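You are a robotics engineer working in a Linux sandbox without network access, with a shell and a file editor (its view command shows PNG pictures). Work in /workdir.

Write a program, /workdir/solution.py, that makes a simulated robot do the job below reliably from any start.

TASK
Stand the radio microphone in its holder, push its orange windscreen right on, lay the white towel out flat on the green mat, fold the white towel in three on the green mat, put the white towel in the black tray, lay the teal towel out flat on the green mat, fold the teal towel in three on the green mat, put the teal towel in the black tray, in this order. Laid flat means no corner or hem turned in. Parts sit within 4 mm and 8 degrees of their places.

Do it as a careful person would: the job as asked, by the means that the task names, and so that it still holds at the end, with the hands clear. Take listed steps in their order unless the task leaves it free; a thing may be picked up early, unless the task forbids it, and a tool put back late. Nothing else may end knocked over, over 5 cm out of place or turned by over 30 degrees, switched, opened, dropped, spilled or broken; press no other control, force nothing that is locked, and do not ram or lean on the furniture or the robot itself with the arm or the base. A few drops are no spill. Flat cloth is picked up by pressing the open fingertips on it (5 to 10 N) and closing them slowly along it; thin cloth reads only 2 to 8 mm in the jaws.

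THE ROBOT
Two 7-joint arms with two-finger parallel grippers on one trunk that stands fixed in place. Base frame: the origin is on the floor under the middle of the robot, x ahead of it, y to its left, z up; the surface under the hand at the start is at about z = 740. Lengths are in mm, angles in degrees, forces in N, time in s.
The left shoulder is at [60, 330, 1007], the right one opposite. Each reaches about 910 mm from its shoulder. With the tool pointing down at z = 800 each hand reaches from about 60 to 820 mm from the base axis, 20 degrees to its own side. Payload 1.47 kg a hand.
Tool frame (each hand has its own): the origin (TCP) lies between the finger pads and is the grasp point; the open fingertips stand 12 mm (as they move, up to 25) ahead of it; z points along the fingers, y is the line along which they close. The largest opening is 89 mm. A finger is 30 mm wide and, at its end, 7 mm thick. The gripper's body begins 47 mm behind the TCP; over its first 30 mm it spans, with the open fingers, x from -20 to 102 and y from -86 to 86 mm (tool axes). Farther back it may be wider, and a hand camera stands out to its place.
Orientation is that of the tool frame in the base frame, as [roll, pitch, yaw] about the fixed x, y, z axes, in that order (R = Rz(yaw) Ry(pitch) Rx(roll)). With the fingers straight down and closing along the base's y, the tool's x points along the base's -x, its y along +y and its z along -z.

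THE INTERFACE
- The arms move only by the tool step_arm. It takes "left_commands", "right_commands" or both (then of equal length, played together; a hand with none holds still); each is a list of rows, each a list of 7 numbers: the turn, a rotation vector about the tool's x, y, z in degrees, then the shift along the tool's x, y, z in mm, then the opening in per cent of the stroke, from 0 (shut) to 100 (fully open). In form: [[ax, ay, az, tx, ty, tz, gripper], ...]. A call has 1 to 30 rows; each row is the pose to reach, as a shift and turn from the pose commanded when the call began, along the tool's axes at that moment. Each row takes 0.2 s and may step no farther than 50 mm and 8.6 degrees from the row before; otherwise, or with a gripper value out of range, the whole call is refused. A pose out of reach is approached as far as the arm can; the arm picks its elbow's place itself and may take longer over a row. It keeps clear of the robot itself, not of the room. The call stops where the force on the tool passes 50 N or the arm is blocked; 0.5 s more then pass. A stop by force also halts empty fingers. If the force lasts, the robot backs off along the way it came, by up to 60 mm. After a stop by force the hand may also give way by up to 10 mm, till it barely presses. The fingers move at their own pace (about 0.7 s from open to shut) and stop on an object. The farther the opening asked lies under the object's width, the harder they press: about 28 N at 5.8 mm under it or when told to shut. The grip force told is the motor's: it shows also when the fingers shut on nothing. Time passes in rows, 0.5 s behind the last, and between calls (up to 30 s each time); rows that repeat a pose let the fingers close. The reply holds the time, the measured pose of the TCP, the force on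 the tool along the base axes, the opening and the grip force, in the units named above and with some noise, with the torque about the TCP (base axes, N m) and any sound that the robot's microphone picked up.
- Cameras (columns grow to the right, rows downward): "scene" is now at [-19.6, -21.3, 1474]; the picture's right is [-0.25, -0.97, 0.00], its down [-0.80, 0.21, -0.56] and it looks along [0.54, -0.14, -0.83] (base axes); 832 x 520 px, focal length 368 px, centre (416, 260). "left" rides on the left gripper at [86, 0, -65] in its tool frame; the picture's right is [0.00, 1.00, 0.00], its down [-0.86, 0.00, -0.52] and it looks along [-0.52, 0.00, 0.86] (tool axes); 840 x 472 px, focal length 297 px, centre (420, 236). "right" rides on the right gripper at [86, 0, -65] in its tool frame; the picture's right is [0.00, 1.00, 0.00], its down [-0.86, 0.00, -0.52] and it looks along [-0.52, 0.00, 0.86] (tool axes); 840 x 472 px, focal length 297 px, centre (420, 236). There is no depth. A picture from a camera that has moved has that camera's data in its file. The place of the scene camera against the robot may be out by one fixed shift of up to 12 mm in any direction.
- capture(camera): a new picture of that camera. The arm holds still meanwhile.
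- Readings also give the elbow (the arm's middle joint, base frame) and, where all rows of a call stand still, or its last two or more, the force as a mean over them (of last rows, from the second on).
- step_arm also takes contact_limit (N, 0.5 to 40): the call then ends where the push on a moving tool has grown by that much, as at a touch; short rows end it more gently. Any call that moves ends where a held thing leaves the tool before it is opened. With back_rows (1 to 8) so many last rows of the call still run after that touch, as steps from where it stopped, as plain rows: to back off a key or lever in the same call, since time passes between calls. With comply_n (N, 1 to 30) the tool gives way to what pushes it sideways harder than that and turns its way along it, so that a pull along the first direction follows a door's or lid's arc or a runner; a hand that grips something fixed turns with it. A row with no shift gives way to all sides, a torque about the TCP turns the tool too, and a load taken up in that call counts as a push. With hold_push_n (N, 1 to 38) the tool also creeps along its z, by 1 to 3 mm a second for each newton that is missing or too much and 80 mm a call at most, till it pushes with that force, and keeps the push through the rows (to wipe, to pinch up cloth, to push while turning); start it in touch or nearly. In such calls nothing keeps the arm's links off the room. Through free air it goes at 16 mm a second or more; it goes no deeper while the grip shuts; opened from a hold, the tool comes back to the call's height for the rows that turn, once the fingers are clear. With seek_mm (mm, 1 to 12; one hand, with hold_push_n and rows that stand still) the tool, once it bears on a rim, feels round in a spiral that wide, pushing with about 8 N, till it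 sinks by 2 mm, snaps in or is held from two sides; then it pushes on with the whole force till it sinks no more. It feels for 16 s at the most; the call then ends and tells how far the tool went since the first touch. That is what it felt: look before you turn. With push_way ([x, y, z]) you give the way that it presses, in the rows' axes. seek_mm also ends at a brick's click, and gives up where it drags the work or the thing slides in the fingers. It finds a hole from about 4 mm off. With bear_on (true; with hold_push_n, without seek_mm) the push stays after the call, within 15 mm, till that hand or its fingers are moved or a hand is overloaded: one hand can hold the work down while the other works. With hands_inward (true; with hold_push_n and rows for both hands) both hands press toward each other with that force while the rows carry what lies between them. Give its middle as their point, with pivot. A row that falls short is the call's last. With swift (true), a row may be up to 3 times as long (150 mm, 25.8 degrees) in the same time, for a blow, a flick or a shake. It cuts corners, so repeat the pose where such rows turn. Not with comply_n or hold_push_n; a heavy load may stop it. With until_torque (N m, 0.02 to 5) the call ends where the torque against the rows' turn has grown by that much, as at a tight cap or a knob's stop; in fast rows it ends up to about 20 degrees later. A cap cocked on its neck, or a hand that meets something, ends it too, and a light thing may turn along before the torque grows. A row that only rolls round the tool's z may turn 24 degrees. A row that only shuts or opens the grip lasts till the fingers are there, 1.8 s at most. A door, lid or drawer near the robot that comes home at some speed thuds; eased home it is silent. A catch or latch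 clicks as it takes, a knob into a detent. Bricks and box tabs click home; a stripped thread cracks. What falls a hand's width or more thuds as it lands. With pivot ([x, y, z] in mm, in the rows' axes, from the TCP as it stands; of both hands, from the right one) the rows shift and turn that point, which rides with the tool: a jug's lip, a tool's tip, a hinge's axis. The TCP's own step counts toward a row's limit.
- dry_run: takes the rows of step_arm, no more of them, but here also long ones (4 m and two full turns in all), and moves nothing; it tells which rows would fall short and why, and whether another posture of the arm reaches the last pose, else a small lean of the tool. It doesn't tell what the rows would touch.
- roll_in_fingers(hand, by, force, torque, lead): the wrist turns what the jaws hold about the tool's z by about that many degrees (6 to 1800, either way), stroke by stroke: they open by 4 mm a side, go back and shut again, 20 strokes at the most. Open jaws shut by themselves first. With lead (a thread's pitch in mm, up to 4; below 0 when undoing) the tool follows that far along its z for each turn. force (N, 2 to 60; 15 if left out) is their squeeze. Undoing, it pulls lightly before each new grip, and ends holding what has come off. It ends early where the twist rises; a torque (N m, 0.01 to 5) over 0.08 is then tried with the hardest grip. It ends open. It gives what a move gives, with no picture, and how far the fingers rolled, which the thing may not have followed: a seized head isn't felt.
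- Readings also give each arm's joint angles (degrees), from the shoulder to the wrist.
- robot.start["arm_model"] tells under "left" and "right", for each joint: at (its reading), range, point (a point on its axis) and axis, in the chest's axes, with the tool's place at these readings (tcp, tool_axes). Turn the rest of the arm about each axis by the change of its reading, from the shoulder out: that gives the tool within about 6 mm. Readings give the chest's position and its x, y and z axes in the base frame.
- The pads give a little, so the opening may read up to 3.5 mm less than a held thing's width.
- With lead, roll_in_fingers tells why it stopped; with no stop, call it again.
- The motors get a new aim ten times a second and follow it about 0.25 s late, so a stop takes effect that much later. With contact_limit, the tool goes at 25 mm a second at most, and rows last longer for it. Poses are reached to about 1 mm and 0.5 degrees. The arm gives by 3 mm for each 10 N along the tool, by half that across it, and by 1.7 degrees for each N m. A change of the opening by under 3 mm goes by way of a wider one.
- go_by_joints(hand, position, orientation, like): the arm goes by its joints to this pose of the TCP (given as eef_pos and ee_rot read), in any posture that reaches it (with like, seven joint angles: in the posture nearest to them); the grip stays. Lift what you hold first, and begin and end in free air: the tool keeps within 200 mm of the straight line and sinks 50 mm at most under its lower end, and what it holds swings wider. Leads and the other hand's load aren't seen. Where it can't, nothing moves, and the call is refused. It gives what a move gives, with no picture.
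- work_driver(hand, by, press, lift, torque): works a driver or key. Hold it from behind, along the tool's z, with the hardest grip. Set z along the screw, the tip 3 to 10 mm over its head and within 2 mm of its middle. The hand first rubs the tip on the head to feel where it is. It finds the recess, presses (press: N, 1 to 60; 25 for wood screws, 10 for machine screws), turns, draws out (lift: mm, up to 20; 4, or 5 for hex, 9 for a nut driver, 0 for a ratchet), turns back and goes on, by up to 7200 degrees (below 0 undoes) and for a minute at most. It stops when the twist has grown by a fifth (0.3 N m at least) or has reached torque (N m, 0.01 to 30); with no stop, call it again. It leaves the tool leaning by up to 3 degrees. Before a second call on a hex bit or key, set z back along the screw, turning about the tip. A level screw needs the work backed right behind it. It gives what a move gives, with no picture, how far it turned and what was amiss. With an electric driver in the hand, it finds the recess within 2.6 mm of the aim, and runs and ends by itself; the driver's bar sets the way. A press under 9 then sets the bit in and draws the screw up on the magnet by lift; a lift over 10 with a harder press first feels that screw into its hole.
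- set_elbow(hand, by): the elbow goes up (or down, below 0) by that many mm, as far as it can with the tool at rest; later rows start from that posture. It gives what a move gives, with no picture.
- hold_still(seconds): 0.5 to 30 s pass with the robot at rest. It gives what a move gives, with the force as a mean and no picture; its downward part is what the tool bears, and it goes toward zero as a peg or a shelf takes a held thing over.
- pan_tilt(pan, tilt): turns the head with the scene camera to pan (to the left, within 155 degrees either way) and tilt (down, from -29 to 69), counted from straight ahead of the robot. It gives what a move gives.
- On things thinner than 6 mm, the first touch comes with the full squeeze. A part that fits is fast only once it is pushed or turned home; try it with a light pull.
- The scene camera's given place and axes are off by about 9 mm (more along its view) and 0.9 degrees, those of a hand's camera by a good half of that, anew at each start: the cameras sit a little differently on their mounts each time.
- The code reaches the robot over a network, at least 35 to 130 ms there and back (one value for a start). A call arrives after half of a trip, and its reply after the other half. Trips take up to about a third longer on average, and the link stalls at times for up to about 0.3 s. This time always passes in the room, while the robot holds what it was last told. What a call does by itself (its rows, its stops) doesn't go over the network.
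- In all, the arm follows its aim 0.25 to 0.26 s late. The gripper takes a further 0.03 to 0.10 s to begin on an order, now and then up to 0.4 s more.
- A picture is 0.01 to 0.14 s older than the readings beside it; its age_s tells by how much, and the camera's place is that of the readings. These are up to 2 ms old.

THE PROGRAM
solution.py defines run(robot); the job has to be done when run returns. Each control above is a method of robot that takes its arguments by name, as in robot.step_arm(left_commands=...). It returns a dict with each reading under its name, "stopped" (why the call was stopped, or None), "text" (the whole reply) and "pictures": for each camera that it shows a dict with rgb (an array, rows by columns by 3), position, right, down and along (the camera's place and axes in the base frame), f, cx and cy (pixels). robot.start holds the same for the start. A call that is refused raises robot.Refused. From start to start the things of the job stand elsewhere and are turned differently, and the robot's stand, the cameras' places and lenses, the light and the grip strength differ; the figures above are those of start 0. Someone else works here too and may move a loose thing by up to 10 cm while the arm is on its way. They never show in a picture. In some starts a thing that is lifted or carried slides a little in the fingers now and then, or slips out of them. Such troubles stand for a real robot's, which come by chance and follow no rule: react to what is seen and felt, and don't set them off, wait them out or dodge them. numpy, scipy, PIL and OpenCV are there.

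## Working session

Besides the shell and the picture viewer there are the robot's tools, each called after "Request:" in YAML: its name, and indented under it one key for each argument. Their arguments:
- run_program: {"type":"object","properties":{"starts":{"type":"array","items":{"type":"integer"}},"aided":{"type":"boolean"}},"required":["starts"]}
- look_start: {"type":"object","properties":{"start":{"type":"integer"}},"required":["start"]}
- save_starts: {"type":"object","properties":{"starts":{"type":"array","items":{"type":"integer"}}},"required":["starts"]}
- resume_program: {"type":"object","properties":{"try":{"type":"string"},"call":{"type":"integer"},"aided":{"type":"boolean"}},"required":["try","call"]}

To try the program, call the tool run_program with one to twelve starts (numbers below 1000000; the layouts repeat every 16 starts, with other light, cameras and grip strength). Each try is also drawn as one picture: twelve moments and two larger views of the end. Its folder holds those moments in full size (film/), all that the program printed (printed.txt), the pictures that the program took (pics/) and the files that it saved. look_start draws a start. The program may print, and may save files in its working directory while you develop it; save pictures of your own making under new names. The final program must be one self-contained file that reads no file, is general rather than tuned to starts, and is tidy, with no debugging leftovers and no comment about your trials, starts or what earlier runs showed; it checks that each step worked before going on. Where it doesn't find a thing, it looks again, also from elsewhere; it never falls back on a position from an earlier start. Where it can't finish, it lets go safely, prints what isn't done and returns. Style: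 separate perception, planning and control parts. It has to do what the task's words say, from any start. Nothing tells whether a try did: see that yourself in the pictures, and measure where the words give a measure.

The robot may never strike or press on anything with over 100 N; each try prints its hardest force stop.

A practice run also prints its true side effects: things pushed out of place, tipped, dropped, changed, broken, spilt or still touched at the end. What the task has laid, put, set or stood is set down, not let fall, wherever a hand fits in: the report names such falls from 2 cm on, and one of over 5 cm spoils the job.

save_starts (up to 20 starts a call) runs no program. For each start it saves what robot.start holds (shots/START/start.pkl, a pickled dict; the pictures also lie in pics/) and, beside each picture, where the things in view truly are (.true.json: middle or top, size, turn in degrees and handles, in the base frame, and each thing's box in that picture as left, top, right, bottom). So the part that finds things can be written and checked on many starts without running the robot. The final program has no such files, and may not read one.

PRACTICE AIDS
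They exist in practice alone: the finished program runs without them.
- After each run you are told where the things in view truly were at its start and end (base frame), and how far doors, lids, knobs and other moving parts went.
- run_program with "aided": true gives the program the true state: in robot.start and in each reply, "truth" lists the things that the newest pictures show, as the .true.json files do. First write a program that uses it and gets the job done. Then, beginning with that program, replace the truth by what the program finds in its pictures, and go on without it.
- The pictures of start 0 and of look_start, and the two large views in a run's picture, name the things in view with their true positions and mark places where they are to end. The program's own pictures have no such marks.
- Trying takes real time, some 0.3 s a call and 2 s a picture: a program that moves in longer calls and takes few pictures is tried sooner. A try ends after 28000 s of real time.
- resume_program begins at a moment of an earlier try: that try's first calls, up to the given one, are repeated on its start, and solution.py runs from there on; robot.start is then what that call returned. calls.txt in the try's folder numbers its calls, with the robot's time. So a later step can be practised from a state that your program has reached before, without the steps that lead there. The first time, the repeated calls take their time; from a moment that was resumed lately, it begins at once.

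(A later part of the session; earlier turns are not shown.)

```bash
cd /workdir; cat src/b2_towel.py src/b3_parts.py
```

```text
# ----------------------------------------------------------------------------
# Perception: towels and the tray
# ----------------------------------------------------------------------------

CLOTH_Z = TABLE_Z + 3
TRAY_SIZE = np.array([250.0, 350.0])
TRAY_FLOOR = TABLE_Z + 4
TRAY_RIM = TABLE_Z + 25


def towel_likeness(view, colour, mat, tray):
    """Above zero where a pixel has the towel's colour."""
    if colour == "teal":
        return np.minimum.reduce([view.blueness + 0.17, 0.09 - view.blueness, -0.3 - view.redness])
    pixels = np.moveaxis(np.indices(view.brightness.shape)[::-1], 0, -1)
    yellowness = -cv2.GaussianBlur(view.blueness, (0, 0), 0.8)
    unlike_ground = 3 * (yellowness - np.interp(view.brightness, [170, 215, 240], [0.055, 0.035, -0.03]))
    unlike_ground[mat.margin(view.on_level(pixels, TABLE_Z)) > 4] = 1.0
    before_tray = np.maximum(*(tray.margin(view.on_level(pixels, z)) for z in (TRAY_FLOOR + 6, TRAY_RIM))) > 3
    greys = view.brightness[before_tray & (view.redness > -0.18)]
    if len(greys):
        unlike_ground[before_tray] = view.brightness[before_tray] / np.clip(1.55 * np.percentile(greys, 25), 85, 160) - 1
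    return np.minimum.reduce([view.redness + 0.18, 0.25 - view.redness, (view.brightness - 32) / 100, unlike_ground])


def cloth_footprint(views, colour, mat, tray, patch):
    """Where on the patch all views see the colour, and for each view how deep inside it each place lies."""
    depths, votes = [], 0
    for view in views:
        likeness = towel_likeness(view, colour, mat, tray)
        if view.camera in HANDS:
            likeness[FINGER_ROW:] = np.nan
        above = view.from_above(likeness, patch, CLOTH_Z)
        cloth = ndimage.binary_fill_holes(closed(above > 0, 2))
        unseen = np.isnan(above)
        depths.append(np.where(unseen, np.nan, depth_inside(cloth | unseen) * patch.step))
        votes = votes + (cloth & ~unseen)
    return ~np.any(np.array(depths) < 0, axis=0) & (votes >= min(2, len(views))), depths


@dataclass
class Hem:
    """The outline from a corner on, for as long as it runs smoothly."""
    places: np.ndarray
    inward: np.ndarray
    heights: np.ndarray

    @property
    def length(self):
        return Outline.SPACING * (len(self.places) - 1)

    def at(self, distance):
        index = int(np.clip(distance / Outline.SPACING, 0, len(self.places) - 1))
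        return self.places[index], self.inward[index]


@dataclass
class Corner:
    place: np.ndarray
    inward: np.ndarray
    angle: float
    bluntness: float
    height: float
    hems: tuple

    @property
    def trust(self):
        """From 0 to 1: how much this looks like a single one of the towel's own corners."""
        shortest = min(hem.length for hem in self.hems)
        doubt = (((self.angle - 91) / 17) ** 2 + (max(self.bluntness - 2, 0) / 3) ** 2
                 + (max(self.height - 3, 0) / 12) ** 2 + (max(45 - shortest, 0) / 25) ** 2)
        return float(np.exp(-doubt))


class Outline:
    """A towel's footprint, cut from views that look at it from different sides.

    Along a hem that lies on the table the views agree; at a raised fold they part.
    """

    SPACING = 2.0

    def __init__(self, views, patch, depths, mask, other_cloth):
        self.patch, self.mask, self.other_cloth = patch, mask, other_cloth
        cells = np.argwhere(mask)
        self.centre = patch.place(cells.mean(axis=0))
        self.coverage = len(cells) * patch.step ** 2 / TOWEL_SIDE ** 2
        self.places = self._trace(patch, mask)
        self.box = Rectangle.enclosing(self.places)
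        self.tangents = unit(np.roll(self.places, -4, axis=0) - np.roll(self.places, 4, axis=0))
        self.inward = np.cross(UP, self.tangents)
        self.heights = self._edge_heights(views, depths)
        self.corners = self._find_corners()

    @classmethod
    def find(cls, views, colour, mat, tray, patch):
        footprint, depths = cloth_footprint(views, colour, mat, tray, patch)
        parts = [part for part in blobs(opened(footprint, 2), 6000 / patch.step ** 2)
                 if part[:, 0].sum() * patch.step < 200]       # not the cream wall on the right
        if not parts:
            return None
        other_cloth = cloth_footprint(views, "teal" if colour == "white" else "white", mat, tray, patch)[0]
        return cls(views, patch, depths, ndimage.binary_fill_holes(parts[0]), opened(other_cloth, 6))

    def _trace(self, patch, mask):
        """Evenly spaced places round the mask, counterclockwise from above."""
        contours, _ = cv2.findContours(mask.astype(np.uint8), cv2.RETR_EXTERNAL, cv2.CHAIN_APPROX_NONE)
        ring = patch.place(max(contours, key=len)[:, 0, ::-1])
        if np.cross(ring, np.roll(ring, -1, axis=0))[:, 2].sum() < 0:
            ring = ring[::-1]
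        ring = ndimage.gaussian_filter1d(ring, 1.2, axis=0, mode="wrap")
        ring = np.vstack([ring, ring[:1]])
        run = np.r_[0, np.cumsum(norm(np.diff(ring, axis=0)))]
        stations = np.arange(0, run[-1], self.SPACING)
        return np.column_stack([np.interp(stations, run, column) for column in ring.T])

    def _edge_heights(self, views, depths):
        """How high the cloth stands at each place of the outline, by parallax."""
        overhangs = np.array([self.patch.read(depth, self.places) for depth in depths]).T
        slopes = np.array([np.sum(self.inward * (view.pose.p - self.places), axis=1) / (view.pose.p[2] - TABLE_Z)
                           for view in views]).T
        heights = np.full(len(self.places), np.inf)
        for a, b in itertools.permutations(range(len(views)), 2):
            lever = slopes[:, b] - slopes[:, a]
            height = np.abs(overhangs[:, b] - overhangs[:, a]) / np.maximum(lever, 0.35)
            heights = np.fmin(heights, np.where(lever > 0.35, height, np.nan))
        return np.where(np.isfinite(heights), heights, 6.0)

    def _find_corners(self):
        count, corners = len(self.places), []
        ahead, behind = (unit(np.roll(self.places, -12 * way, axis=0) - self.places) for way in (1, -1))
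        bend = (180 - angle_between(ahead, behind)) * np.sign(np.cross(ahead, behind)[:, 2])
        for index in np.flatnonzero((bend > 42) & (bend == ndimage.maximum_filter1d(bend, 19, mode="wrap"))):
            flanks = [(index + way * np.arange(3, 15)) % count for way in (1, -1)]
            middles = [self.places[flank].mean(axis=0) for flank in flanks]
            ways = [unit(np.polyfit(np.arange(12), self.places[flank], 1)[0]) for flank in flanks]
            along = np.linalg.lstsq(np.column_stack([ways[0], -ways[1]]), middles[1] - middles[0], rcond=None)[0]
            apex = middles[0] + along[0] * ways[0]
            bluntness = norm(self.places - apex).min()
            height = np.mean([np.median(self.heights[flank]) for flank in flanks])
            corners.append(Corner(apex if bluntness < 5 else self.places[index], unit(sum(ways)),
                                  angle_between(*ways), bluntness, height,
                                  (self._hem(index, 1), self._hem(index, -1))))
        return corners

    def _hem(self, index, way):
        order = (index + way * np.arange(int(1.05 * TOWEL_SIDE / self.SPACING) + 12)) % len(self.places)
        tangents = self.tangents[order]
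        kinks = np.r_[np.zeros(11), angle_between(tangents[6:-10], tangents[16:])]
        ends = np.flatnonzero((kinks > 27) | (angle_between(tangents[:len(kinks)], tangents[9]) > 55) & (kinks > 0))
        last = ends[0] + np.argmax(kinks[ends[0]:ends[0] + 9]) if len(ends) else len(kinks)
        order = order[:min(last, int(1.02 * TOWEL_SIDE / self.SPACING)) + 1]
        inward = self.inward[order[np.clip(np.arange(len(order)), 6, len(order) - 6)]]
        return Hem(self.places[order], unit(ndimage.uniform_filter1d(inward, 11, axis=0)), self.heights[order])

    def fitted_box(self):
        """The rectangle through the middle of the outline's four sides."""
        box = self.box
        for _ in range(2):
            local = box.to_local(self.places)
            lines = np.zeros((2, 2, 2))
            for axis, end in itertools.product((0, 1), (0, 1)):
                side = local[(abs(local[:, 1 - axis]) < 0.4 * box.size[1 - axis])
                             & ((1 - 2 * end) * self.inward @ box.axes[axis] > 0.6)]
                if len(side) < 5:
                    return box
                lines[axis, end] = np.polyfit(side[:, 1 - axis], side[:, axis], 1)
            slope = np.average([-lines[0, :, 0].mean(), lines[1, :, 0].mean()], weights=box.size[::-1] ** 2)
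            box = Rectangle(box.to_base(lines[:, :, 1].mean(axis=1)), box.yaw + np.degrees(np.arctan(slope)),
                            np.abs(lines[:, 1, 1] - lines[:, 0, 1]))
        return box

    def is_rectangle(self, least, most, slack):
        """Whether the footprint is a whole rectangle with sides between `least` and `most`."""
        box = self.fitted_box()
        corners = box.to_base(np.array([[1, 1], [1, -1], [-1, 1], [-1, -1]]) * box.size / 2)
        missing = max(norm(self.places - corner).min() for corner in corners)
        return bool(np.all(box.size >= least) and np.all(box.size <= most)
                    and np.abs(box.margin(self.places)).max() < slack and missing < 1.4 * slack)


def find_tray(view):
    """The tray, by the thin dark line of its rim."""
    patch = Patch.around([420, 330], np.array([720, 960]), step=3)
    shade = np.log(view.from_above(view.brightness, patch, TRAY_RIM - 10, outside=100) + 10)
    lines = np.minimum(cv2.morphologyEx(shade, cv2.MORPH_BLACKHAT, disc(6)), 0.6)
    stencil = Patch.around([0, 0], 444, step=3).places()
    best, tray = 0.2, None
    for yaw in np.arange(-60.0, 61, 1.5):
        rim = np.exp(-((Rectangle(TABLE_Z * UP, yaw, TRAY_SIZE).margin(stencil) - 2) / 4) ** 2)
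        match = cv2.filter2D(lines, -1, (rim / rim.sum()).astype(np.float32), borderType=cv2.BORDER_CONSTANT)
        if match.max() > best:
            best = match.max()
            tray = Rectangle(patch.place(np.unravel_index(match.argmax(), match.shape)), yaw, TRAY_SIZE)
    return tray


# ----------------------------------------------------------------------------
# Perception: microphone, holder and windscreen, which are all round about one axis
# ----------------------------------------------------------------------------

# Profiles: (height above the foot, radius)
HOLDER = np.array([(0, 39.5), (2, 40), (8, 40), (10, 38.5), (10.1, 21), (50.5, 21), (52, 20)])
MICROPHONE = np.array([(0, 13), (2, 15), (184, 15), (190, 11)], float)
WINDSCREEN = np.array([(0, 17.2), (1.5, 19.8), (5, 21.6), (13, 23.7), (24, 25.2), (33, 25.2), (44, 22.7),
                       (51, 17.8), (55, 11.3), (57, 3)])
BAND_AT = 106.0          # the middle of the microphone's orange band, from its tail
SOCKET_FLOOR = 14.0      # the microphone stands this far above the holder's foot
COVER_DEPTH = 40.5       # the windscreen goes this far over the microphone's head
BOARD_SIZE = np.array([150.0, 230.0])
BOARD_TOP = TABLE_Z + 9


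@dataclass
class Part:
    foot: np.ndarray
    axis: np.ndarray
    profile: np.ndarray

    def at(self, height):
        return self.foot + height * self.axis

    @property
    def length(self):
        return self.profile[-1, 0]

    @property
    def centre(self):
        return self.at(self.length / 2)

    @property
    def top(self):
        return self.at(self.length)

    @property
    def tilt(self):
        return angle_between(self.axis, UP)

    @property
    def frame(self):
        return Pose(self.foot, tool_axes(self.axis, np.eye(3)[np.argmin(abs(self.axis))]))

    def shifted(self, by):
        return Part(self.foot + by, self.axis, self.profile)

    def upright_within(self, degrees):
        """Exactly upright if it leans by less than that: it then stands on its flat foot."""
        return Part(self.centre - self.length / 2 * UP, UP, self.profile) if self.tilt < degrees else self

    def carried(self, start, end):
        """Where it is after the hand that holds it has gone from one pose to another."""
        return Part(end.to_base(start.to_tool(self.foot)), end.R @ start.R.T @ self.axis, self.profile)

    def rings(self, spacing=4.0, count=48):
        """Places on its surface, ring by ring from the foot up."""
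        heights = np.union1d(self.profile[:, 0], np.arange(0, self.length, spacing))
        radii = np.interp(heights, *self.profile.T)
        spokes = np.array([heading(angle) for angle in np.arange(count) * 360 / count]) @ self.frame.R.T
        return self.foot + heights[:, None, None] * self.axis + radii[:, None, None] * spokes

    def extent(self, directions):
        """How far it reaches along each direction."""
        along = (directions @ self.axis)[:, None]
        across = np.sqrt(np.maximum(1 - along ** 2, 0))
        return directions @ self.foot + np.max(along * self.profile[:, 0] + across * self.profile[:, 1], axis=1)


def orangeness(view):
    """Above zero on the windscreen and on the microphone's band."""
    return np.minimum(view.redness - 0.2, -0.33 - view.blueness)


def darkness(view):
    return (view.brightness < 62) & (abs(view.redness) < 0.11)


def agreed(views, masks, patch, z):
    """Where on a level all views that look there, and at least two, have their mask set."""
    above = np.array([view.from_above(np.where(view.blind, np.nan, mask), patch, z)
                      for view, mask in zip(views, masks)])
    return ~np.any(above < 0.5, axis=0) & (np.sum(above > 0.5, axis=0) >= 2)


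def silhouette_edges(view, part, reach):
    """Places on the part's silhouette, with the outward normal and the nearest strong edge of the picture."""
    rings = part.rings()
    pixels = view.project(rings)
    low = pixels.min(axis=(0, 1)) - 3
    canvas = np.zeros(np.minimum(pixels.max(axis=(0, 1)) - low + 4, 1500).astype(int)[::-1], np.uint8)
    for pair in zip(pixels, pixels[1:]):
        cv2.fillConvexPoly(canvas, cv2.convexHull(np.round(np.vstack(pair) - low).astype(np.int32)), 1)
    contours, _ = cv2.findContours(canvas, cv2.RETR_EXTERNAL, cv2.CHAIN_APPROX_NONE)
    if not contours:
        return np.zeros((0, 3)), np.zeros((0, 2)), np.zeros((0, 2))
    contour = ndimage.gaussian_filter1d(max(contours, key=len)[:, 0] + low, 2.0, axis=0, mode="wrap")
    normals = unit(np.roll(contour, -1, axis=0) - np.roll(contour, 1, axis=0))[:, ::-1] * [-1, 1]
    every = slice(None, None, max(2, len(contour) // 90))
    contour, normals, pixels = contour[every], normals[every], pixels.reshape(-1, 2)
    nearest = np.argmin(norm(pixels - (contour + 12 * normals)[:, None]) + 0.2 * norm(pixels - contour[:, None]), axis=1)
    places, pixels = rings.reshape(-1, 3)[nearest], pixels[nearest]
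    span = max(2.5, reach * view.focal / norm(part.centre - view.pose.p))
    offsets = np.arange(-span - 1, span + 1.1, 0.5)
    probes = pixels[:, None] + offsets[:, None] * normals[:, None]
    red, green, blue = (np.gradient(sample(view.smooth[..., channel], probes), axis=1) for channel in range(3))
    change = np.sqrt(green ** 2 + 4 * (red - blue) ** 2)
    if part.profile is HOLDER:
        change = np.maximum(green, 0)
    peak = np.argmax((change * np.exp(-(offsets / span) ** 2))[:, 2:-2], axis=1) + 2
    near = np.abs(np.arange(len(offsets)) - peak[:, None]) <= 4
    strength = np.max(change * near, axis=1)
    weights = np.maximum(change - 0.6 * strength[:, None], 1e-9) * near
    edges = pixels + (weights @ offsets / weights.sum(axis=1))[:, None] * normals
    edges[strength < 1.2] = np.nan
    visible = view.shows(places, margin=span + 2) & (sample(view.blind, probes[:, abs(offsets) < 4]).max(axis=1) == 0)
    return places[visible], normals[visible], edges[visible]


def fit_to_edges(part, views, reaches=(14, 11, 9, 6, 4, 2.5, 2.5), jaws=None):
    """Moves the part till its silhouettes lie on edges of the pictures. Also gives the share that does.

    `jaws` is the pose of a hand that holds the part midway between its fingers.
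    """
    for reach in reaches:
        matches = [(view, *silhouette_edges(view, part, reach)) for view in views]
        start = Pose(part.centre, part.frame.R)
        centred = np.array([part.centre] * 2 if part.profile is WINDSCREEN else [part.foot, part.top])

        def moved(values):
            return Pose(start.p + values[:3], start.R @ turn(np.r_[values[3:], 0]))

        def misfit(values):
            end = moved(values)
            errors = [values / 30, jaws.to_tool(end.to_base(start.to_tool(centred)))[:, 1] if jaws else np.zeros(2)]
            for view, places, normals, edges in matches:
                pixels = np.sum((view.project(end.to_base(start.to_tool(places))) - edges) * normals, axis=1)
                errors.append(np.nan_to_num(pixels, nan=9) * min(1, norm(start.p - view.pose.p) / view.focal))
            return np.concatenate(errors)

        result = least_squares(misfit, np.zeros(5), loss="cauchy", f_scale=reach / 3)
        part = part.carried(start, moved(result.x))
    return part, np.sum(np.abs(result.fun[7:]) < 1.0) / max(len(result.fun) - 7, 40)


def tangent_planes(view, likeness, place, radius):
    """Normals of planes through the camera that touch the coloured patch around `place`."""
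    middle = unit(place - view.pose.p)
    size = int(min(300, 5 * radius * view.focal / max((place - view.pose.p) @ view.pose.R[:, 2], 40)))
    steps = np.arange(-size, size + 1) / 2
    pixels = view.project(place) + np.stack(np.meshgrid(steps, steps), axis=-1)
    aside = norm(np.cross(view.rays(pixels), place - view.pose.p))
    patches = [patch for patch in blobs(opened((sample(likeness, pixels) > 0) & (aside < 1.6 * radius), size // 20), 200)
               if aside[patch].min() < radius / 2]
    if not patches or not view.shows(place):
        return np.zeros((0, 3))
    rim = pixels[patches[0] & ~ndimage.binary_erosion(patches[0])]
    rays = view.rays(rim)
    sides = np.array([heading(angle) for angle in range(0, 360, 8)]) @ tool_axes(middle, view.pose.R[:, 0]).T
    spreads = (rays @ sides.T) / (rays @ middle)[:, None]
    outermost = spreads.argmax(axis=0)
    whole = view.shows(view.pose.p + 100 * rays[outermost], 2) & (sample(grown(view.blind, 2), rim[outermost]) == 0)
    return unit(sides - spreads.max(axis=0)[:, None] * middle)[whole]


def fit_windscreen(views, centre, axes):
    """The windscreen near `centre` that best fits its orange silhouettes, trying each of `axes`; or None."""
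    planes = [tangent_planes(view, orangeness(view), centre, 34) for view in views]
    if sum(len(normals) > 20 for normals in planes) < 2:
        return None
    normals = np.vstack(planes)
    eyes = np.repeat([view.pose.p for view in views], [len(part) for part in planes], axis=0)
    sharpness = 250 / np.maximum(norm(eyes - centre), 200)

    def placed(values):
        return Part(values[:3] - 28.5 * unit(values[3:]), unit(values[3:]), WINDSCREEN)

    def misfit(values):
        return np.r_[sharpness * (placed(values).extent(normals) - np.sum(normals * eyes, axis=1)), norm(values[3:]) - 30]

    best = min((least_squares(misfit, np.r_[centre, 30 * axis], loss="cauchy", f_scale=0.7, max_nfev=25)
                for axis in axes), key=lambda result: result.cost)
    return placed(best.x) if np.median(np.abs(best.fun)) < 1.0 else None


def find_windscreen(views, patch):
    spots = blobs(opened(agreed(views, [orangeness(view) > 0 for view in views], patch, TABLE_Z + 32), 5), 120)
    axes = unit([corner for corner in itertools.product((-1, 0, 1), repeat=3) if np.abs(corner).sum() % 2])
    guesses = (fit_windscreen(views, patch.place(np.argwhere(spot).mean(axis=0), TABLE_Z + 32), axes) for spot in spots)
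    windscreen = best_fit(filter(None, guesses), views)
    return windscreen and windscreen.upright_within(6)


def best_fit(guesses, views, least_share=0.5, jaws=None):
    """The best of the fits that start from these guesses, or None if none is good."""
    best = None
    for guess in guesses:
        part, share = fit_to_edges(guess, views, jaws=jaws)
        FIT(part, share)
        if share > least_share:
            best, least_share = part, share
        if share > 0.75:
            break
    return best


def with_neighbours(part, *ways):
    return [part] + [part.shifted(step * way) for way in ways for step in (-12, 12)]


def is_still_there(part, views):
    seen = best_fit([part], views, 0.35)
    return seen is not None and norm(seen.centre - part.centre) < 7


def find_held(expected, jaws, views):
    """A held part: as expected unless the pictures clearly show that it has slid; None if they do not show it."""
    seen = best_fit(with_neighbours(expected, jaws.R[:, 0], jaws.R[:, 2]), views, 0.35, jaws)
    if seen is None:
        return None
    if expected.profile is WINDSCREEN:      # too round, between the fingers, to tell its axis
        seen = expected.shifted(seen.centre - expected.centre)
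    aside = max(norm(np.cross(slide, expected.axis)) for slide in (seen.foot - expected.foot, seen.centre - expected.centre))
    return seen if aside > 2 or norm(seen.foot - expected.foot) > 4 else expected


def find_holder(views, patch):
    dark = agreed(views, [closed(darkness(view), 4) for view in views], patch, TABLE_Z + 20)
    spot = np.subtract(*(cv2.GaussianBlur(dark.astype(np.float32), (0, 0), size / patch.step) for size in (20, 50)))
    peaks = np.argwhere((spot > 0.15) & (spot == ndimage.maximum_filter(spot, int(80 / patch.step))))
    peaks = sorted(peaks, key=lambda cell: -spot[tuple(cell)])[:4]
    holder = best_fit([guess for cell in peaks for guess in
                       with_neighbours(Part(patch.place(cell, TABLE_Z + 7), UP, HOLDER), AHEAD, LEFT)], views, 0.6)
    return holder and holder.upright_within(3)


def shows_band(microphone, views):
    """Whether most views have the orange band, between two grey stretches, where it belongs."""
    votes = []
    for view in views:
        facing = unit(np.cross(np.cross(microphone.axis, view.pose.p - microphone.centre), microphone.axis))
        places = microphone.at(BAND_AT + np.arange(-30, 31, 2)[:, None]) + 15 * facing
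        pixels = view.project(places)
        if view.shows(places).all() and not sample(view.blind, pixels).any():
            warmth = sample(view.redness - view.blueness, pixels)
            grey = np.r_[warmth[:5], warmth[-7:-3]]
            votes.append(warmth[13:18].max() > grey.max() + 0.25 and np.abs(grey).max() < 0.35)
    return 2 * sum(votes) > len(votes)


def find_lying_microphone(views, patch):
    """The microphone by its orange band, with the dark head on one side and the light body on the other."""
    z = BOARD_TOP + 13
    ways = np.array([heading(angle) for angle in range(0, 360, 3)])
    body, head = (np.linspace(*ends, 10)[:, None, None] * ways for ends in ((-90, 30), (55, 78)))
    guesses = []
    for spot in blobs(agreed(views, [grown(orangeness(view) > 0, 6) for view in views], patch, z + 14), 15):
        band = patch.place(np.argwhere(spot).mean(axis=0), z)
        scores = np.zeros(len(ways))
        for view in views:
            light, dark = (np.log(sample(view.brightness, view.project(band + places + 6 * UP)) + 5).mean(axis=0)
                           for places in (body, head))
            tint = sample(np.hypot(view.redness, view.blueness), view.project(band + body + 6 * UP))
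            scores += np.minimum(light - dark, 0.7) - 6 * np.minimum(tint, 0.15).mean(axis=0)
        scores = ndimage.gaussian_filter1d(scores, 1.5, mode="wrap")
        guesses += [(scores[index], Part(band - BAND_AT * ways[index], ways[index], MICROPHONE))
                    for index in np.flatnonzero(scores == ndimage.maximum_filter1d(scores, 15, mode="wrap"))]
    fits = (best_fit([guess], views) for _, guess in sorted(guesses, key=lambda guess: -guess[0])[:4])
    return next((fit for fit in fits if fit and shows_band(fit, views)), None)


def find_standing_microphone(views, holder):
    guess = Part(holder.at(SOCKET_FLOOR), holder.axis, MICROPHONE)
    if not shows_band(guess, views):
        return None
    seen = best_fit([guess], [view.without(holder.rings()) for view in views], 0.35)
    return seen and (guess if norm(np.cross(seen.top - guess.top, guess.axis)) < 2.5 else
                     seen.shifted(((guess.foot - seen.foot) @ seen.axis) * seen.axis))


def find_board(views, patch):
    """The blue board that the microphone lay on."""
    blue = [(abs(view.redness + 0.15) < 0.07) & (view.blueness > 0.02) for view in views]
    votes = sum(view.from_above(mask, patch, BOARD_TOP, outside=0) > 0.5 for view, mask in zip(views, blue))
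    parts = blobs(closed(opened(votes >= 2, 2), 12), 12000 / patch.step ** 2)
    if not parts:
        return None
    found = Rectangle.enclosing(patch.place(np.argwhere(parts[0])))
    return Rectangle(found.centre, found.yaw, BOARD_SIZE[::1 if found.size[0] < found.size[1] else -1])


@dataclass
class Kit:
    """The microphone's parts, as far as they have been found."""
    holder: Part = None
    microphone: Part = None
    windscreen: Part = None
    board: Rectangle = None

    @property
    def parts(self):
        return [self.holder, self.microphone, self.windscreen]

    @property
    def missing(self):
        return [name for name, thing in vars(self).items() if thing is None]

    def _is_over_holder(self, part, height, slack):
        offset = part.foot - self.holder.at(height)
        return abs(offset @ self.holder.axis) < slack and norm(offset) < 5 + height / 30

    def is_covered(self):
        return self._is_over_holder(self.windscreen, SOCKET_FLOOR + self.microphone.length - COVER_DEPTH, 3.5)

    def stands(self):
        return self.microphone.tilt < 20 and self._is_over_holder(self.microphone, SOCKET_FLOOR, 4)

    def complete_from(self, views, patch):
        self.board = self.board or find_board(views, patch)
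        self.holder = self.holder or find_holder(views, patch)
        self.microphone = (self.microphone or self.holder and find_standing_microphone(views, self.holder)
                           or find_lying_microphone(views, patch))
        if self.microphone and self.microphone.tilt < 30 and not self.windscreen:
            self.windscreen = fit_windscreen(views, self.microphone.top, [self.microphone.axis])
        self.windscreen = self.windscreen or find_windscreen(views, patch)
```

```bash
cd /workdir; cat src/c_arms.py src/c1_station.py src/c2_microphone.py
```

```text
# ----------------------------------------------------------------------------
# Control: moving the arms
# ----------------------------------------------------------------------------

class Arms:
    """Turns poses in the base frame into the robot's calls and keeps its newest readings."""

    GIVE = np.array([0.15, 0.15, 0.3])       # mm for each newton, along the tool's axes

    def __init__(self, robot):
        self.robot = robot
        self.readings = dict(robot.start)
        self.chain = {hand: Chain(robot.start["arm_model"][hand], robot.start["chest position"],
                                  robot.start["chest axes"]) for hand in HANDS}
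        self.aim = {hand: self.pose(hand) for hand in HANDS}
        self.opening = {hand: 0.0 if self.readings[hand + "_grip_force"] > 5 else self.gap(hand)
                        for hand in HANDS}

    def pose(self, hand):
        angles = Rotation.from_euler("xyz", self.readings[hand + "_ee_rot"], degrees=True)
        return Pose(np.array(self.readings[hand + "_eef_pos"], float), angles.as_matrix())

    def joints(self, hand):
        return np.array(self.readings[hand + "_joint angles"], float)

    def gap(self, hand):
        return self.readings[hand + "_finger_gap"]

    def holds(self, hand, thickness=1.0):
        return self.opening[hand] < 1 and self.gap(hand) >= thickness

    def force(self, hand):
        return np.array(self.readings.get(hand + "_mean force", self.readings[hand + "_force"]), float)

    def bodies(self, hand):
        """The corners of convex bodies that make up the hand and the forearm."""
        elbow, wrist, flange = self.chain[hand].forward(self.joints(hand))[1][[3, 5, 6]]
        cube = box_corners(np.array([[(-40, -40, -40), (40, 40, 40)]]))[0]
        return [*self.pose(hand).to_base(box_corners(hand_boxes(self.gap(hand)))),
                np.vstack([elbow + cube, wrist + cube]), np.vstack([wrist + cube, flange + cube])]

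    def call(self, control, **arguments):
        try:
            self.readings = getattr(self.robot, control)(**arguments)
        except self.robot.Refused as refusal:
            raise Trouble(f"{control} was refused: {refusal}") from refusal
        return self.readings

    def settle(self, seconds=0.5):
        """Waits, and bases the next moves of unloaded hands on where they truly are."""
        self.call("hold_still", seconds=seconds)
        for hand in HANDS:
            if norm(self.force(hand)) < 3.5:
                self.aim[hand] = self.pose(hand)

    def route(self, hand, goals):
        return self.chain[hand].route(self.aim[hand], goals, self.joints(hand), empty=self.opening[hand] > 1)

    def _rows(self, hand, poses, widths):
        aim = self.aim[hand]
        return [np.r_[turn_vector(aim.R.T @ pose.R), aim.to_tool(pose.p), min(100, 100 * width / STROKE)].tolist()
                for pose, width in zip(poses, widths)]

    def would_meet(self, goals, openings):
        """Whether the arms would be in each other's way, going through these poses."""
        rows = {}
        for hand, path in self._paths(goals, 240.0).items():
            table = np.array(self._rows(hand, path[::-(len(path) // 30 + 1)][::-1], itertools.repeat(openings[hand])))
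            for before, row in zip(table[:, :3], table[1:, :3]):
                if norm(row - before) > 180:        # keeps the turn running on beyond half a turn
                    row -= 360 * unit(row)
            rows[hand + "_commands"] = table.tolist()
        try:
            return "the other arm" in self.robot.dry_run(**rows)["text"]
        except self.robot.Refused:
            return False

    def play(self, paths, openings=None, **options):
        """Plays one pose a row for each hand. Returns why the robot stopped, or None."""
        count = len(next(iter(paths.values())))
        widths = {hand: np.linspace(self.opening[hand], (openings or {}).get(hand, self.opening[hand]),
                                    count + 1)[1:] for hand in paths}
        for first in range(0, count, 30):
            part = slice(first, first + 30)
            rows = {hand + "_commands": self._rows(hand, path[part], widths[hand][part])
                    for hand, path in paths.items()}
            stopped = self.call("step_arm", **rows, **options)["stopped"]
            halted = bool(stopped)
            for hand, path in paths.items():
                wanted, reached = path[part][-1], self.pose(hand)
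                miss, twist = norm(wanted.p - reached.p), norm(turn_vector(wanted.R.T @ reached.R))
                short = f"{hand} hand out of reach" in self.readings["text"] and (miss > 3 or twist > 1)
                if "hold_push_n" in options:
                    self.aim[hand] = reached.shifted(-reached.R @ (self.GIVE * (self.force(hand) @ reached.R)))
                else:
                    self.aim[hand] = reached if halted or short else wanted
                if short and not stopped and (miss > 10 or twist > 5):
                    stopped = f"the {hand} hand fell short"
                self.opening[hand] = widths[hand][part][-1]
            if stopped:
                return stopped
        return None

    def glide(self, goals, openings=None, speed=210.0, **options):
        """Moves the hands together through their poses, on straight legs. Returns as `play` does."""
        return self.play(self._paths(goals, speed), openings, **options)

    def _paths(self, goals, speed):
        goals = {hand: [way] if isinstance(way, Pose) else list(way) for hand, way in goals.items()}
        legs = {}
        for hand, way in goals.items():
            route = self.route(hand, way)
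            legs[hand] = list(zip([self.aim[hand]] + way, way, route[0] if route else np.zeros(len(way))))
        lengths = np.max([[self._rows_for(*leg, speed) for leg in legs[hand]] for hand in legs], axis=0) + 1e-6
        steps = np.ones(int(np.ceil(lengths.sum())))
        if speed > 50:
            steps = np.r_[0.5, steps[1:], 0.5, 0.2]
        progress = np.interp(np.cumsum(steps) / steps.sum(), np.r_[0, np.cumsum(lengths)] / lengths.sum(),
                             np.arange(len(lengths) + 1))
        paths = {hand: [] for hand in legs}
        for hand, value in itertools.product(legs, progress):
            index = min(int(value), len(lengths) - 1)
            start, goal, extra = legs[hand][index]
            paths[hand] += between(start, goal, [value - index], extra)
        return paths

    @staticmethod
    def _rows_for(start, goal, extra_roll, speed):
        tenth = between(start, goal, [0.1], extra_roll)[0]
        return max(norm(goal.p - start.p) / (0.2 * speed), 10 * norm(turn_vector(start.R.T @ tenth.R)) / 7.6)

    def move(self, goals, openings=None, **options):
        """A move through free air; any stop is trouble."""
        stopped = self.glide(goals, openings, **options)
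        if stopped:
            raise (OutOfReach if stopped.endswith("fell short") else Trouble)(stopped)

    def grip(self, openings, rows=1, **options):
        return self.play({hand: [self.aim[hand]] * rows for hand in openings}, openings, **options)

    def touch(self, hand, way, force, speed=25.0):
        """Moves by `way` at most, until the hand meets something. Tells whether it did."""
        return bool(self.glide({hand: self.aim[hand].shifted(way)}, speed=speed, contact_limit=force))

    def by_joints(self, hand, pose):
        """Takes the arm through free air into its plain posture for this pose. Tells whether the robot found a way."""
        like = self.chain[hand].posture(pose)
        if like is None:
            return False
        angles = Rotation.from_matrix(pose.R).as_euler("xyz", degrees=True)
        try:
            self.call("go_by_joints", hand=hand, position=pose.p.tolist(), orientation=angles.tolist(), like=like.tolist())
        except Trouble:
            return False
        self.aim[hand] = self.pose(hand)
        if self.readings["stopped"]:
            raise Trouble(self.readings["stopped"])
        return True

    def swing(self, hand, pose):
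        """A move by the joints if it is long and high above the table, else a straight one."""
        start, shoulder = self.aim[hand], self.chain[hand].shoulder
        long = norm(pose.p - start.p) > 150 or norm(turn_vector(start.R.T @ pose.R)) > 40
        if long and min(start.p[2], pose.p[2]) > SWING_HEIGHT - 5:
            if self.by_joints(hand, pose):
                return
            outward = azimuth(pose.p - shoulder)
            self.move({hand: Pose(at_height(shoulder + 490 * heading(outward), 950), pointing_down(outward))})
            if self.by_joints(hand, pose):
                return
        self.move({hand: pose})


# ----------------------------------------------------------------------------
# Control: looking
# ----------------------------------------------------------------------------

class Station:
    """The arms and their calibrated cameras at the table."""

    PAN = -3

    def __init__(self, robot):
        self.robot, self.arms = robot, Arms(robot)
        self.mat, self.tray, self.mounts, self.casts = None, None, {}, {}

    def look(self, camera):
        picture = self.robot.capture(camera=camera)["pictures"][camera]
        view = View(camera, picture, self.mounts.get(camera, np.zeros(6)), self.casts.get(camera, (0.0, 0.0)))
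        for hand in HANDS:
            for corners in self.arms.bodies(hand):
                view.blank_out(corners)
        return view

    def look_round(self):
        self.arms.settle()
        return [self.look(camera) for camera in HANDS + ("scene",)]

    def look_from(self, hand, eye, target, camera_side=AHEAD):
        self.make_room_for(hand)
        self.arms.move({hand: look_pose(eye, target, camera_side)}, {hand: STROKE})
        self.arms.settle()
        return self.look(hand)

    def rest(self, hand):
        pose = Pose(np.array([430.0, 330 * SIDE[hand], 1060]), pointing_down(0))
        if not self.arms.by_joints(hand, pose):
            self.arms.move({hand: pose})

    def make_room_for(self, hand):
        """Takes the other, empty hand out to its side."""
        other = OTHER[hand]
        aside = Pose(np.array([400.0, self.mat.centre[1] + 560 * SIDE[other], 1060]), self.watch_pose(other).R)
        if norm(self.arms.aim[other].p - aside.p) > 10:
            self.arms.move({other: aside}, speed=240)

    def watch_pose(self, hand):
        """A pose beside the mat from which the hand camera sees all of it."""
        outward = SIDE[hand] * LEFT
        foot = self.mat.centre + 55 * AHEAD
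        return look_pose(foot + 350 * outward + 400 * UP, foot + 75 * outward, outward)

    def withdraw(self, hands=HANDS):
        """Takes empty hands straight up, then to where they watch the mat."""
        arms = self.arms
        ways = {hand: [arms.aim[hand].at_height(max(arms.aim[hand].p[2], 900)), self.watch_pose(hand)] for hand in hands}
        for hand, way in ways.items():
            with contextlib.suppress(OutOfReach):
                way[:1] = self.reachable(hand, way[:1])
        if any(norm(way[-1].p - arms.aim[hand].p) > 10 or arms.opening[hand] < 85 for hand, way in ways.items()):
            with contextlib.suppress(OutOfReach):
                arms.move(ways, dict.fromkeys(hands, STROKE))
        for hand, (_, pose) in ways.items():
            twisted = np.abs(arms.joints(hand) - arms.chain[hand].posture(pose)).max() > 25
            if (twisted or norm(arms.aim[hand].p - pose.p) > 10) and not arms.by_joints(hand, pose):
                arms.glide({hand: pose}, {hand: STROKE})

    def let_go_safely(self):
        """Sets whatever is still held down on the mat, and takes the hands clear."""
        arms = self.arms
        for hand in filter(arms.holds, HANDS):
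            place = self.mat.centre + 130 * SIDE[hand] * LEFT
            arms.glide({hand: arms.aim[hand].shifted(level(place - arms.aim[hand].p))}, speed=100)
            arms.touch(hand, (TABLE_Z - arms.aim[hand].p[2]) * UP, force=4)
            arms.grip({hand: min(arms.gap(hand) + 25, STROKE)}, rows=3)
        self.withdraw()

    def reachable(self, hand, poses):
        """The poses, each leant as little as lets the hand go through all of them."""
        chain, start, joints, way = self.arms.chain[hand], self.arms.aim[hand], self.arms.joints(hand), []
        for pose in poses:
            for option in leaning(pose, chain.shoulder):
                route = chain.route(start, [option], joints, empty=not way and self.arms.opening[hand] > 1)
                if route:
                    break
            else:
                raise OutOfReach(f"the {hand} hand cannot reach {np.round(pose.p)}")
            way.append(option)
            start, joints = option, route[1]
        return way

    def watch_mat(self):
        self.withdraw()
        return self.look_round()

    def _turn_head(self, pan):
        self.arms.call("pan_tilt", pan=pan, tilt=56)
        self.arms.settle()

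    def _seek(self, finder, name):
        """Looks for a thing with the head: straight ahead, then to either side."""
        found = finder(self.look("scene"))
        for pan in (22, -25):
            if found is None:
                self._turn_head(pan)
                found = finder(self.look("scene"))
                self._turn_head(self.PAN)
        if found is None:
            raise Trouble(f"{name} is not in sight")
        return found

    def locate_tray(self):
        self.tray = self._seek(find_tray, "the black tray")
        return self.tray

    def tray_is_in_place(self):
        seen = find_tray(self.look("scene"))
        return seen is not None and norm(seen.centre - self.tray.centre) < 9 and abs(seen.yaw - self.tray.yaw) < 4

    def prepare(self):
        """Finds the mat, calibrates all three cameras on it and finds the tray."""
        for hand in HANDS:
            self.rest(hand)
        self._turn_head(self.PAN)
        self.mat = self._seek(find_mat, "the green mat")
        views = [View(camera, picture) for camera, picture in self.robot.start["pictures"].items() if camera in HANDS]
        views += [self.look(hand) for hand in HANDS] + self.watch_mat()
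        self.mat, self.mounts = calibrate(views, self.mat)
        self.casts = {view.camera: colour_cast(view, self.mat) for view in views[-3:]}
        self.locate_tray()


# ----------------------------------------------------------------------------
# Control: the microphone
# ----------------------------------------------------------------------------

class Handling:
    """Carries out one transfer of one part."""

    def __init__(self, station, transfer, part):
        self.station, self.arms = station, station.arms
        self.transfer, self.hand, self.part = transfer, transfer.hand, part
        self.in_hand = None

    @property
    def aim(self):
        return self.arms.aim[self.hand]

    def _go(self, way, speed=100):
        self.arms.move({self.hand: way}, speed=speed)

    def _holds(self):
        return self.arms.holds(self.hand, thickness=20)

    def _shut(self):
        self.arms.grip({self.hand: 0.0}, rows=4)
        self.arms.settle()
        if not self._holds():
            raise Trouble("the fingers shut on nothing")

    def _grasp(self):
        arms, hand, grasp = self.arms, self.hand, self.transfer.grasp
        arms.swing(hand, self.transfer.entry)
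        arms.move({hand: grasp.backed(STAND_OFF)}, {hand: self.transfer.width})
        if not is_still_there(self.part, self.station.look_round()):
            raise Trouble("the part has moved")
        self._go(grasp.backed(60))
        if arms.touch(hand, grasp.p - self.aim.p, force=6) and norm(self.aim.p - grasp.p) > 4:
            raise Trouble("the fingers met something on their way")
        self._shut()
        self.in_hand = self.part.carried(arms.pose(hand), ORIGIN)

    def _carry(self):
        self._go(self.transfer.lift)
        self.arms.swing(self.hand, self.transfer.arrival[0])

    def _lower_onto(self, pose):
        self._go(pose.shifted(20 * UP))
        self.arms.touch(self.hand, -30 * UP, force=3, speed=10)

    def _leave(self):
        self.arms.grip({self.hand: self.transfer.width}, rows=3)
        self.arms.glide({self.hand: leaving(self.aim)}, speed=100)
        self.arms.swing(self.hand, self.station.watch_pose(self.hand))

    def _line_up(self, base, goal, height):
        """Brings the held part `height` over its `goal` on `base`, also if it has slid in the fingers."""
        eye = np.array([min(base.top[0] - 130, 640), base.top[1] + 340, base.top[2] / 2 + 620])
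        self.arms.glide({"left": look_pose(eye, base.top - 90 * UP, level(eye - base.top))})
        self._go(self.transfer.arrival)
        for _ in range(4):
            views, pose = self.station.look_round(), self.arms.pose(self.hand)
            part = find_held(self.in_hand.carried(ORIGIN, pose), pose, views) if self._holds() else None
            if part is None:
                raise Trouble("the part is not in the fingers as it was taken")
            LINE(self.in_hand.carried(ORIGIN, pose), part, base)
            if not is_still_there(base, [view.without(part.rings()) for view in views]):
                raise Trouble("the holder has moved")
            self.in_hand = part.carried(pose, ORIGIN)
            hover = placing(pose, part, goal).shifted(height * goal.axis)
            self._go(hover, speed=45)
            if norm(hover.p - pose.p) < 4 and angle_between(part.axis, goal.axis) < 4:
                return

    def _push_home(self, axis, distance, depth):
        """Pushes the held part `distance` along -axis; over the last `depth` it is inside its counterpart."""
        arms, hand = self.arms, self.hand
        home = self.aim.p - distance * axis
        for force in (7, 9, 11, 13):
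            arms.touch(hand, -((self.aim.p - home) @ axis + 12) * axis, force, speed=12)
            short = (arms.pose(hand).p - home) @ axis
            if "snap" in arms.readings["text"] or short < 4 and (self.part.profile is MICROPHONE or force > 9):
                return
            if short > depth - 8:
                arms.grip({hand: 0.0}, rows=2, hold_push_n=8, seek_mm=5, push_way=(-axis @ self.aim.R).tolist())
            elif force > 7 or self.part.profile is WINDSCREEN:
                arms.grip({hand: arms.gap(hand) + 8}, rows=2)       # lets a jammed part right itself
                self._shut()
        if short > depth - 10:
            raise Trouble("the part does not go in")

    def set_down(self):
        self._grasp()
        self._carry()
        self._lower_onto(self.transfer.release)
        self._leave()

    def mount(self, base, goal):
        depth = (base.top - goal.foot) @ goal.axis
        self._grasp()
        self._carry()
        self._line_up(base, goal, depth + HOVER)
        self._push_home(goal.axis, depth + HOVER, depth)
        self._leave()

    def press_on(self, goal):
        self._grasp()
        self._push_home(goal.axis, (self.part.foot - goal.foot) @ goal.axis, COVER_DEPTH)
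        self._leave()

    def abandon(self):
        """Puts a part that is still held back where it was taken, and clears the hand away."""
        self.arms.settle()
        if self._holds() and self.transfer.lift:
            self.arms.glide({self.hand: self.aim.at_height(max(self.aim.p[2], self.transfer.arrival[-1].p[2]))}, speed=45)
            self.arms.swing(self.hand, self.transfer.arrival[0])
            self.arms.swing(self.hand, self.transfer.lift[-1])
            self._go(self.transfer.lift[0])
            self._lower_onto(self.transfer.grasp)
        self._leave()


class Microphone:
    """Stands the microphone in its holder and pushes the windscreen on; looks again after every transfer."""

    def __init__(self, station):
        self.station, self.arms = station, station.arms
        self.shoulders = {hand: chain.shoulder for hand, chain in self.arms.chain.items()}
        self.kit = None

    def survey(self):
        station, self.kit = self.station, Kit()
        table = Patch.around([570, station.mat.centre[1]], np.array([800, 1300]), step=2)
        views = station.watch_mat()
        self.kit.complete_from(views, table)
        for hand, ahead, aside in (("right", 330, -120), ("left", 330, 200), ("right", 0, -300), ("left", 0, 350)):
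            if self.kit.missing:
                OUT('missing', self.kit.missing)
                target = station.mat.centre + ahead * AHEAD + aside * LEFT
                views = [station.look_from(hand, at_height([540, target[1]], 1160), target),
                         station.look(OTHER[hand]), station.look("scene")]
                self.kit.complete_from(views, table)
                station.withdraw()
        if self.kit.missing:
            raise Trouble("not in sight: " + ", ".join(self.kit.missing))
        KIT(self.kit)
        return self.kit

    def _plan(self, part, transfers, others=None):
        joints = {hand: self.arms.joints(hand) for hand in HANDS}
        transfer = Room(part, others or self.kit.parts, self.kit.board).first_feasible(self.arms.chain, joints, transfers)
        return transfer and Handling(self.station, transfer, part)

    def _clearings(self):
        return [self.station.mat.to_base(place) for place in ((70, 40), (70, -150), (-40, 130))]

    def _plan_covering(self, microphone):
        kit = self.kit
        return self._plan(kit.windscreen, covering_transfers(kit.windscreen, microphone, self.shoulders["right"]),
                          [kit.holder, microphone])

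    def _plan_windscreen_staging(self):
        windscreen = self.kit.windscreen
        return self._plan(windscreen, windscreen_staging_transfers(windscreen, self._clearings(), self.shoulders))

    def _next_for_standing(self):
        """The next transfer toward the standing microphone, and what to do with it."""
        kit, shoulder = self.kit, self.shoulders["right"]
        handling = None
        if not stands_firm(kit.holder, kit.board):
            room = Room(kit.holder, kit.parts, kit.board)
            handling = self._plan(kit.holder, levelling_transfers(kit.holder, room, shoulder))
        if not handling and self.station.mat.margin(kit.windscreen.centre) < 0 and not self._plan_covering(standing_in(kit.holder)):
            handling = self._plan_windscreen_staging()
        if handling:
            return handling, handling.set_down
        handling = self._plan(kit.microphone, standing_transfers(kit.microphone, kit.holder, shoulder))
        if handling:
            return handling, lambda: handling.mount(kit.holder, standing_in(kit.holder))
        handling = self._plan(kit.microphone, microphone_staging_transfers(kit.microphone, self._clearings()))
        if handling:
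            return handling, handling.set_down
        raise OutOfReach("no hand can bring the microphone to its holder")

    def _next_for_covering(self):
        kit, goal = self.kit, seated_on(self.kit.microphone)
        if norm(kit.windscreen.foot - goal.foot) < COVER_DEPTH + 5:
            handling = self._plan(kit.windscreen, pressing_transfers(kit.windscreen, self.shoulders["right"]), [kit.holder])
            if handling:
                return handling, lambda: handling.press_on(goal)
        handling = self._plan_covering(kit.microphone)
        if handling:
            return handling, lambda: handling.mount(kit.microphone, goal)
        handling = self._plan_windscreen_staging()
        if handling:
            return handling, handling.set_down
        raise OutOfReach("no hand can bring the windscreen to the microphone")

    def _work_until(self, is_done):
        kit = self.kit or self.survey()
        for _ in range(9):
            if is_done(kit):
                return
            handling, action = self._next_for_covering() if kit.stands() else self._next_for_standing()
            try:
                action()
            except Trouble as trouble:
                print(f"Setting up the microphone: {trouble}; trying again.")
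                with contextlib.suppress(Trouble):
                    handling.abandon()
                self.station.let_go_safely()
            kit = self.survey()
        if not is_done(kit):
            raise Trouble("too many tries")

    def stand(self):
        self._work_until(Kit.stands)

    def cover(self):
        self._work_until(Kit.is_covered)

    def left_to_do(self):
        stands = bool(self.kit) and not self.kit.missing and self.kit.stands()
        steps = {"stand the microphone in its holder": stands, "push its windscreen on": stands and self.kit.is_covered()}
        return [step for step, done in steps.items() if not done]
```

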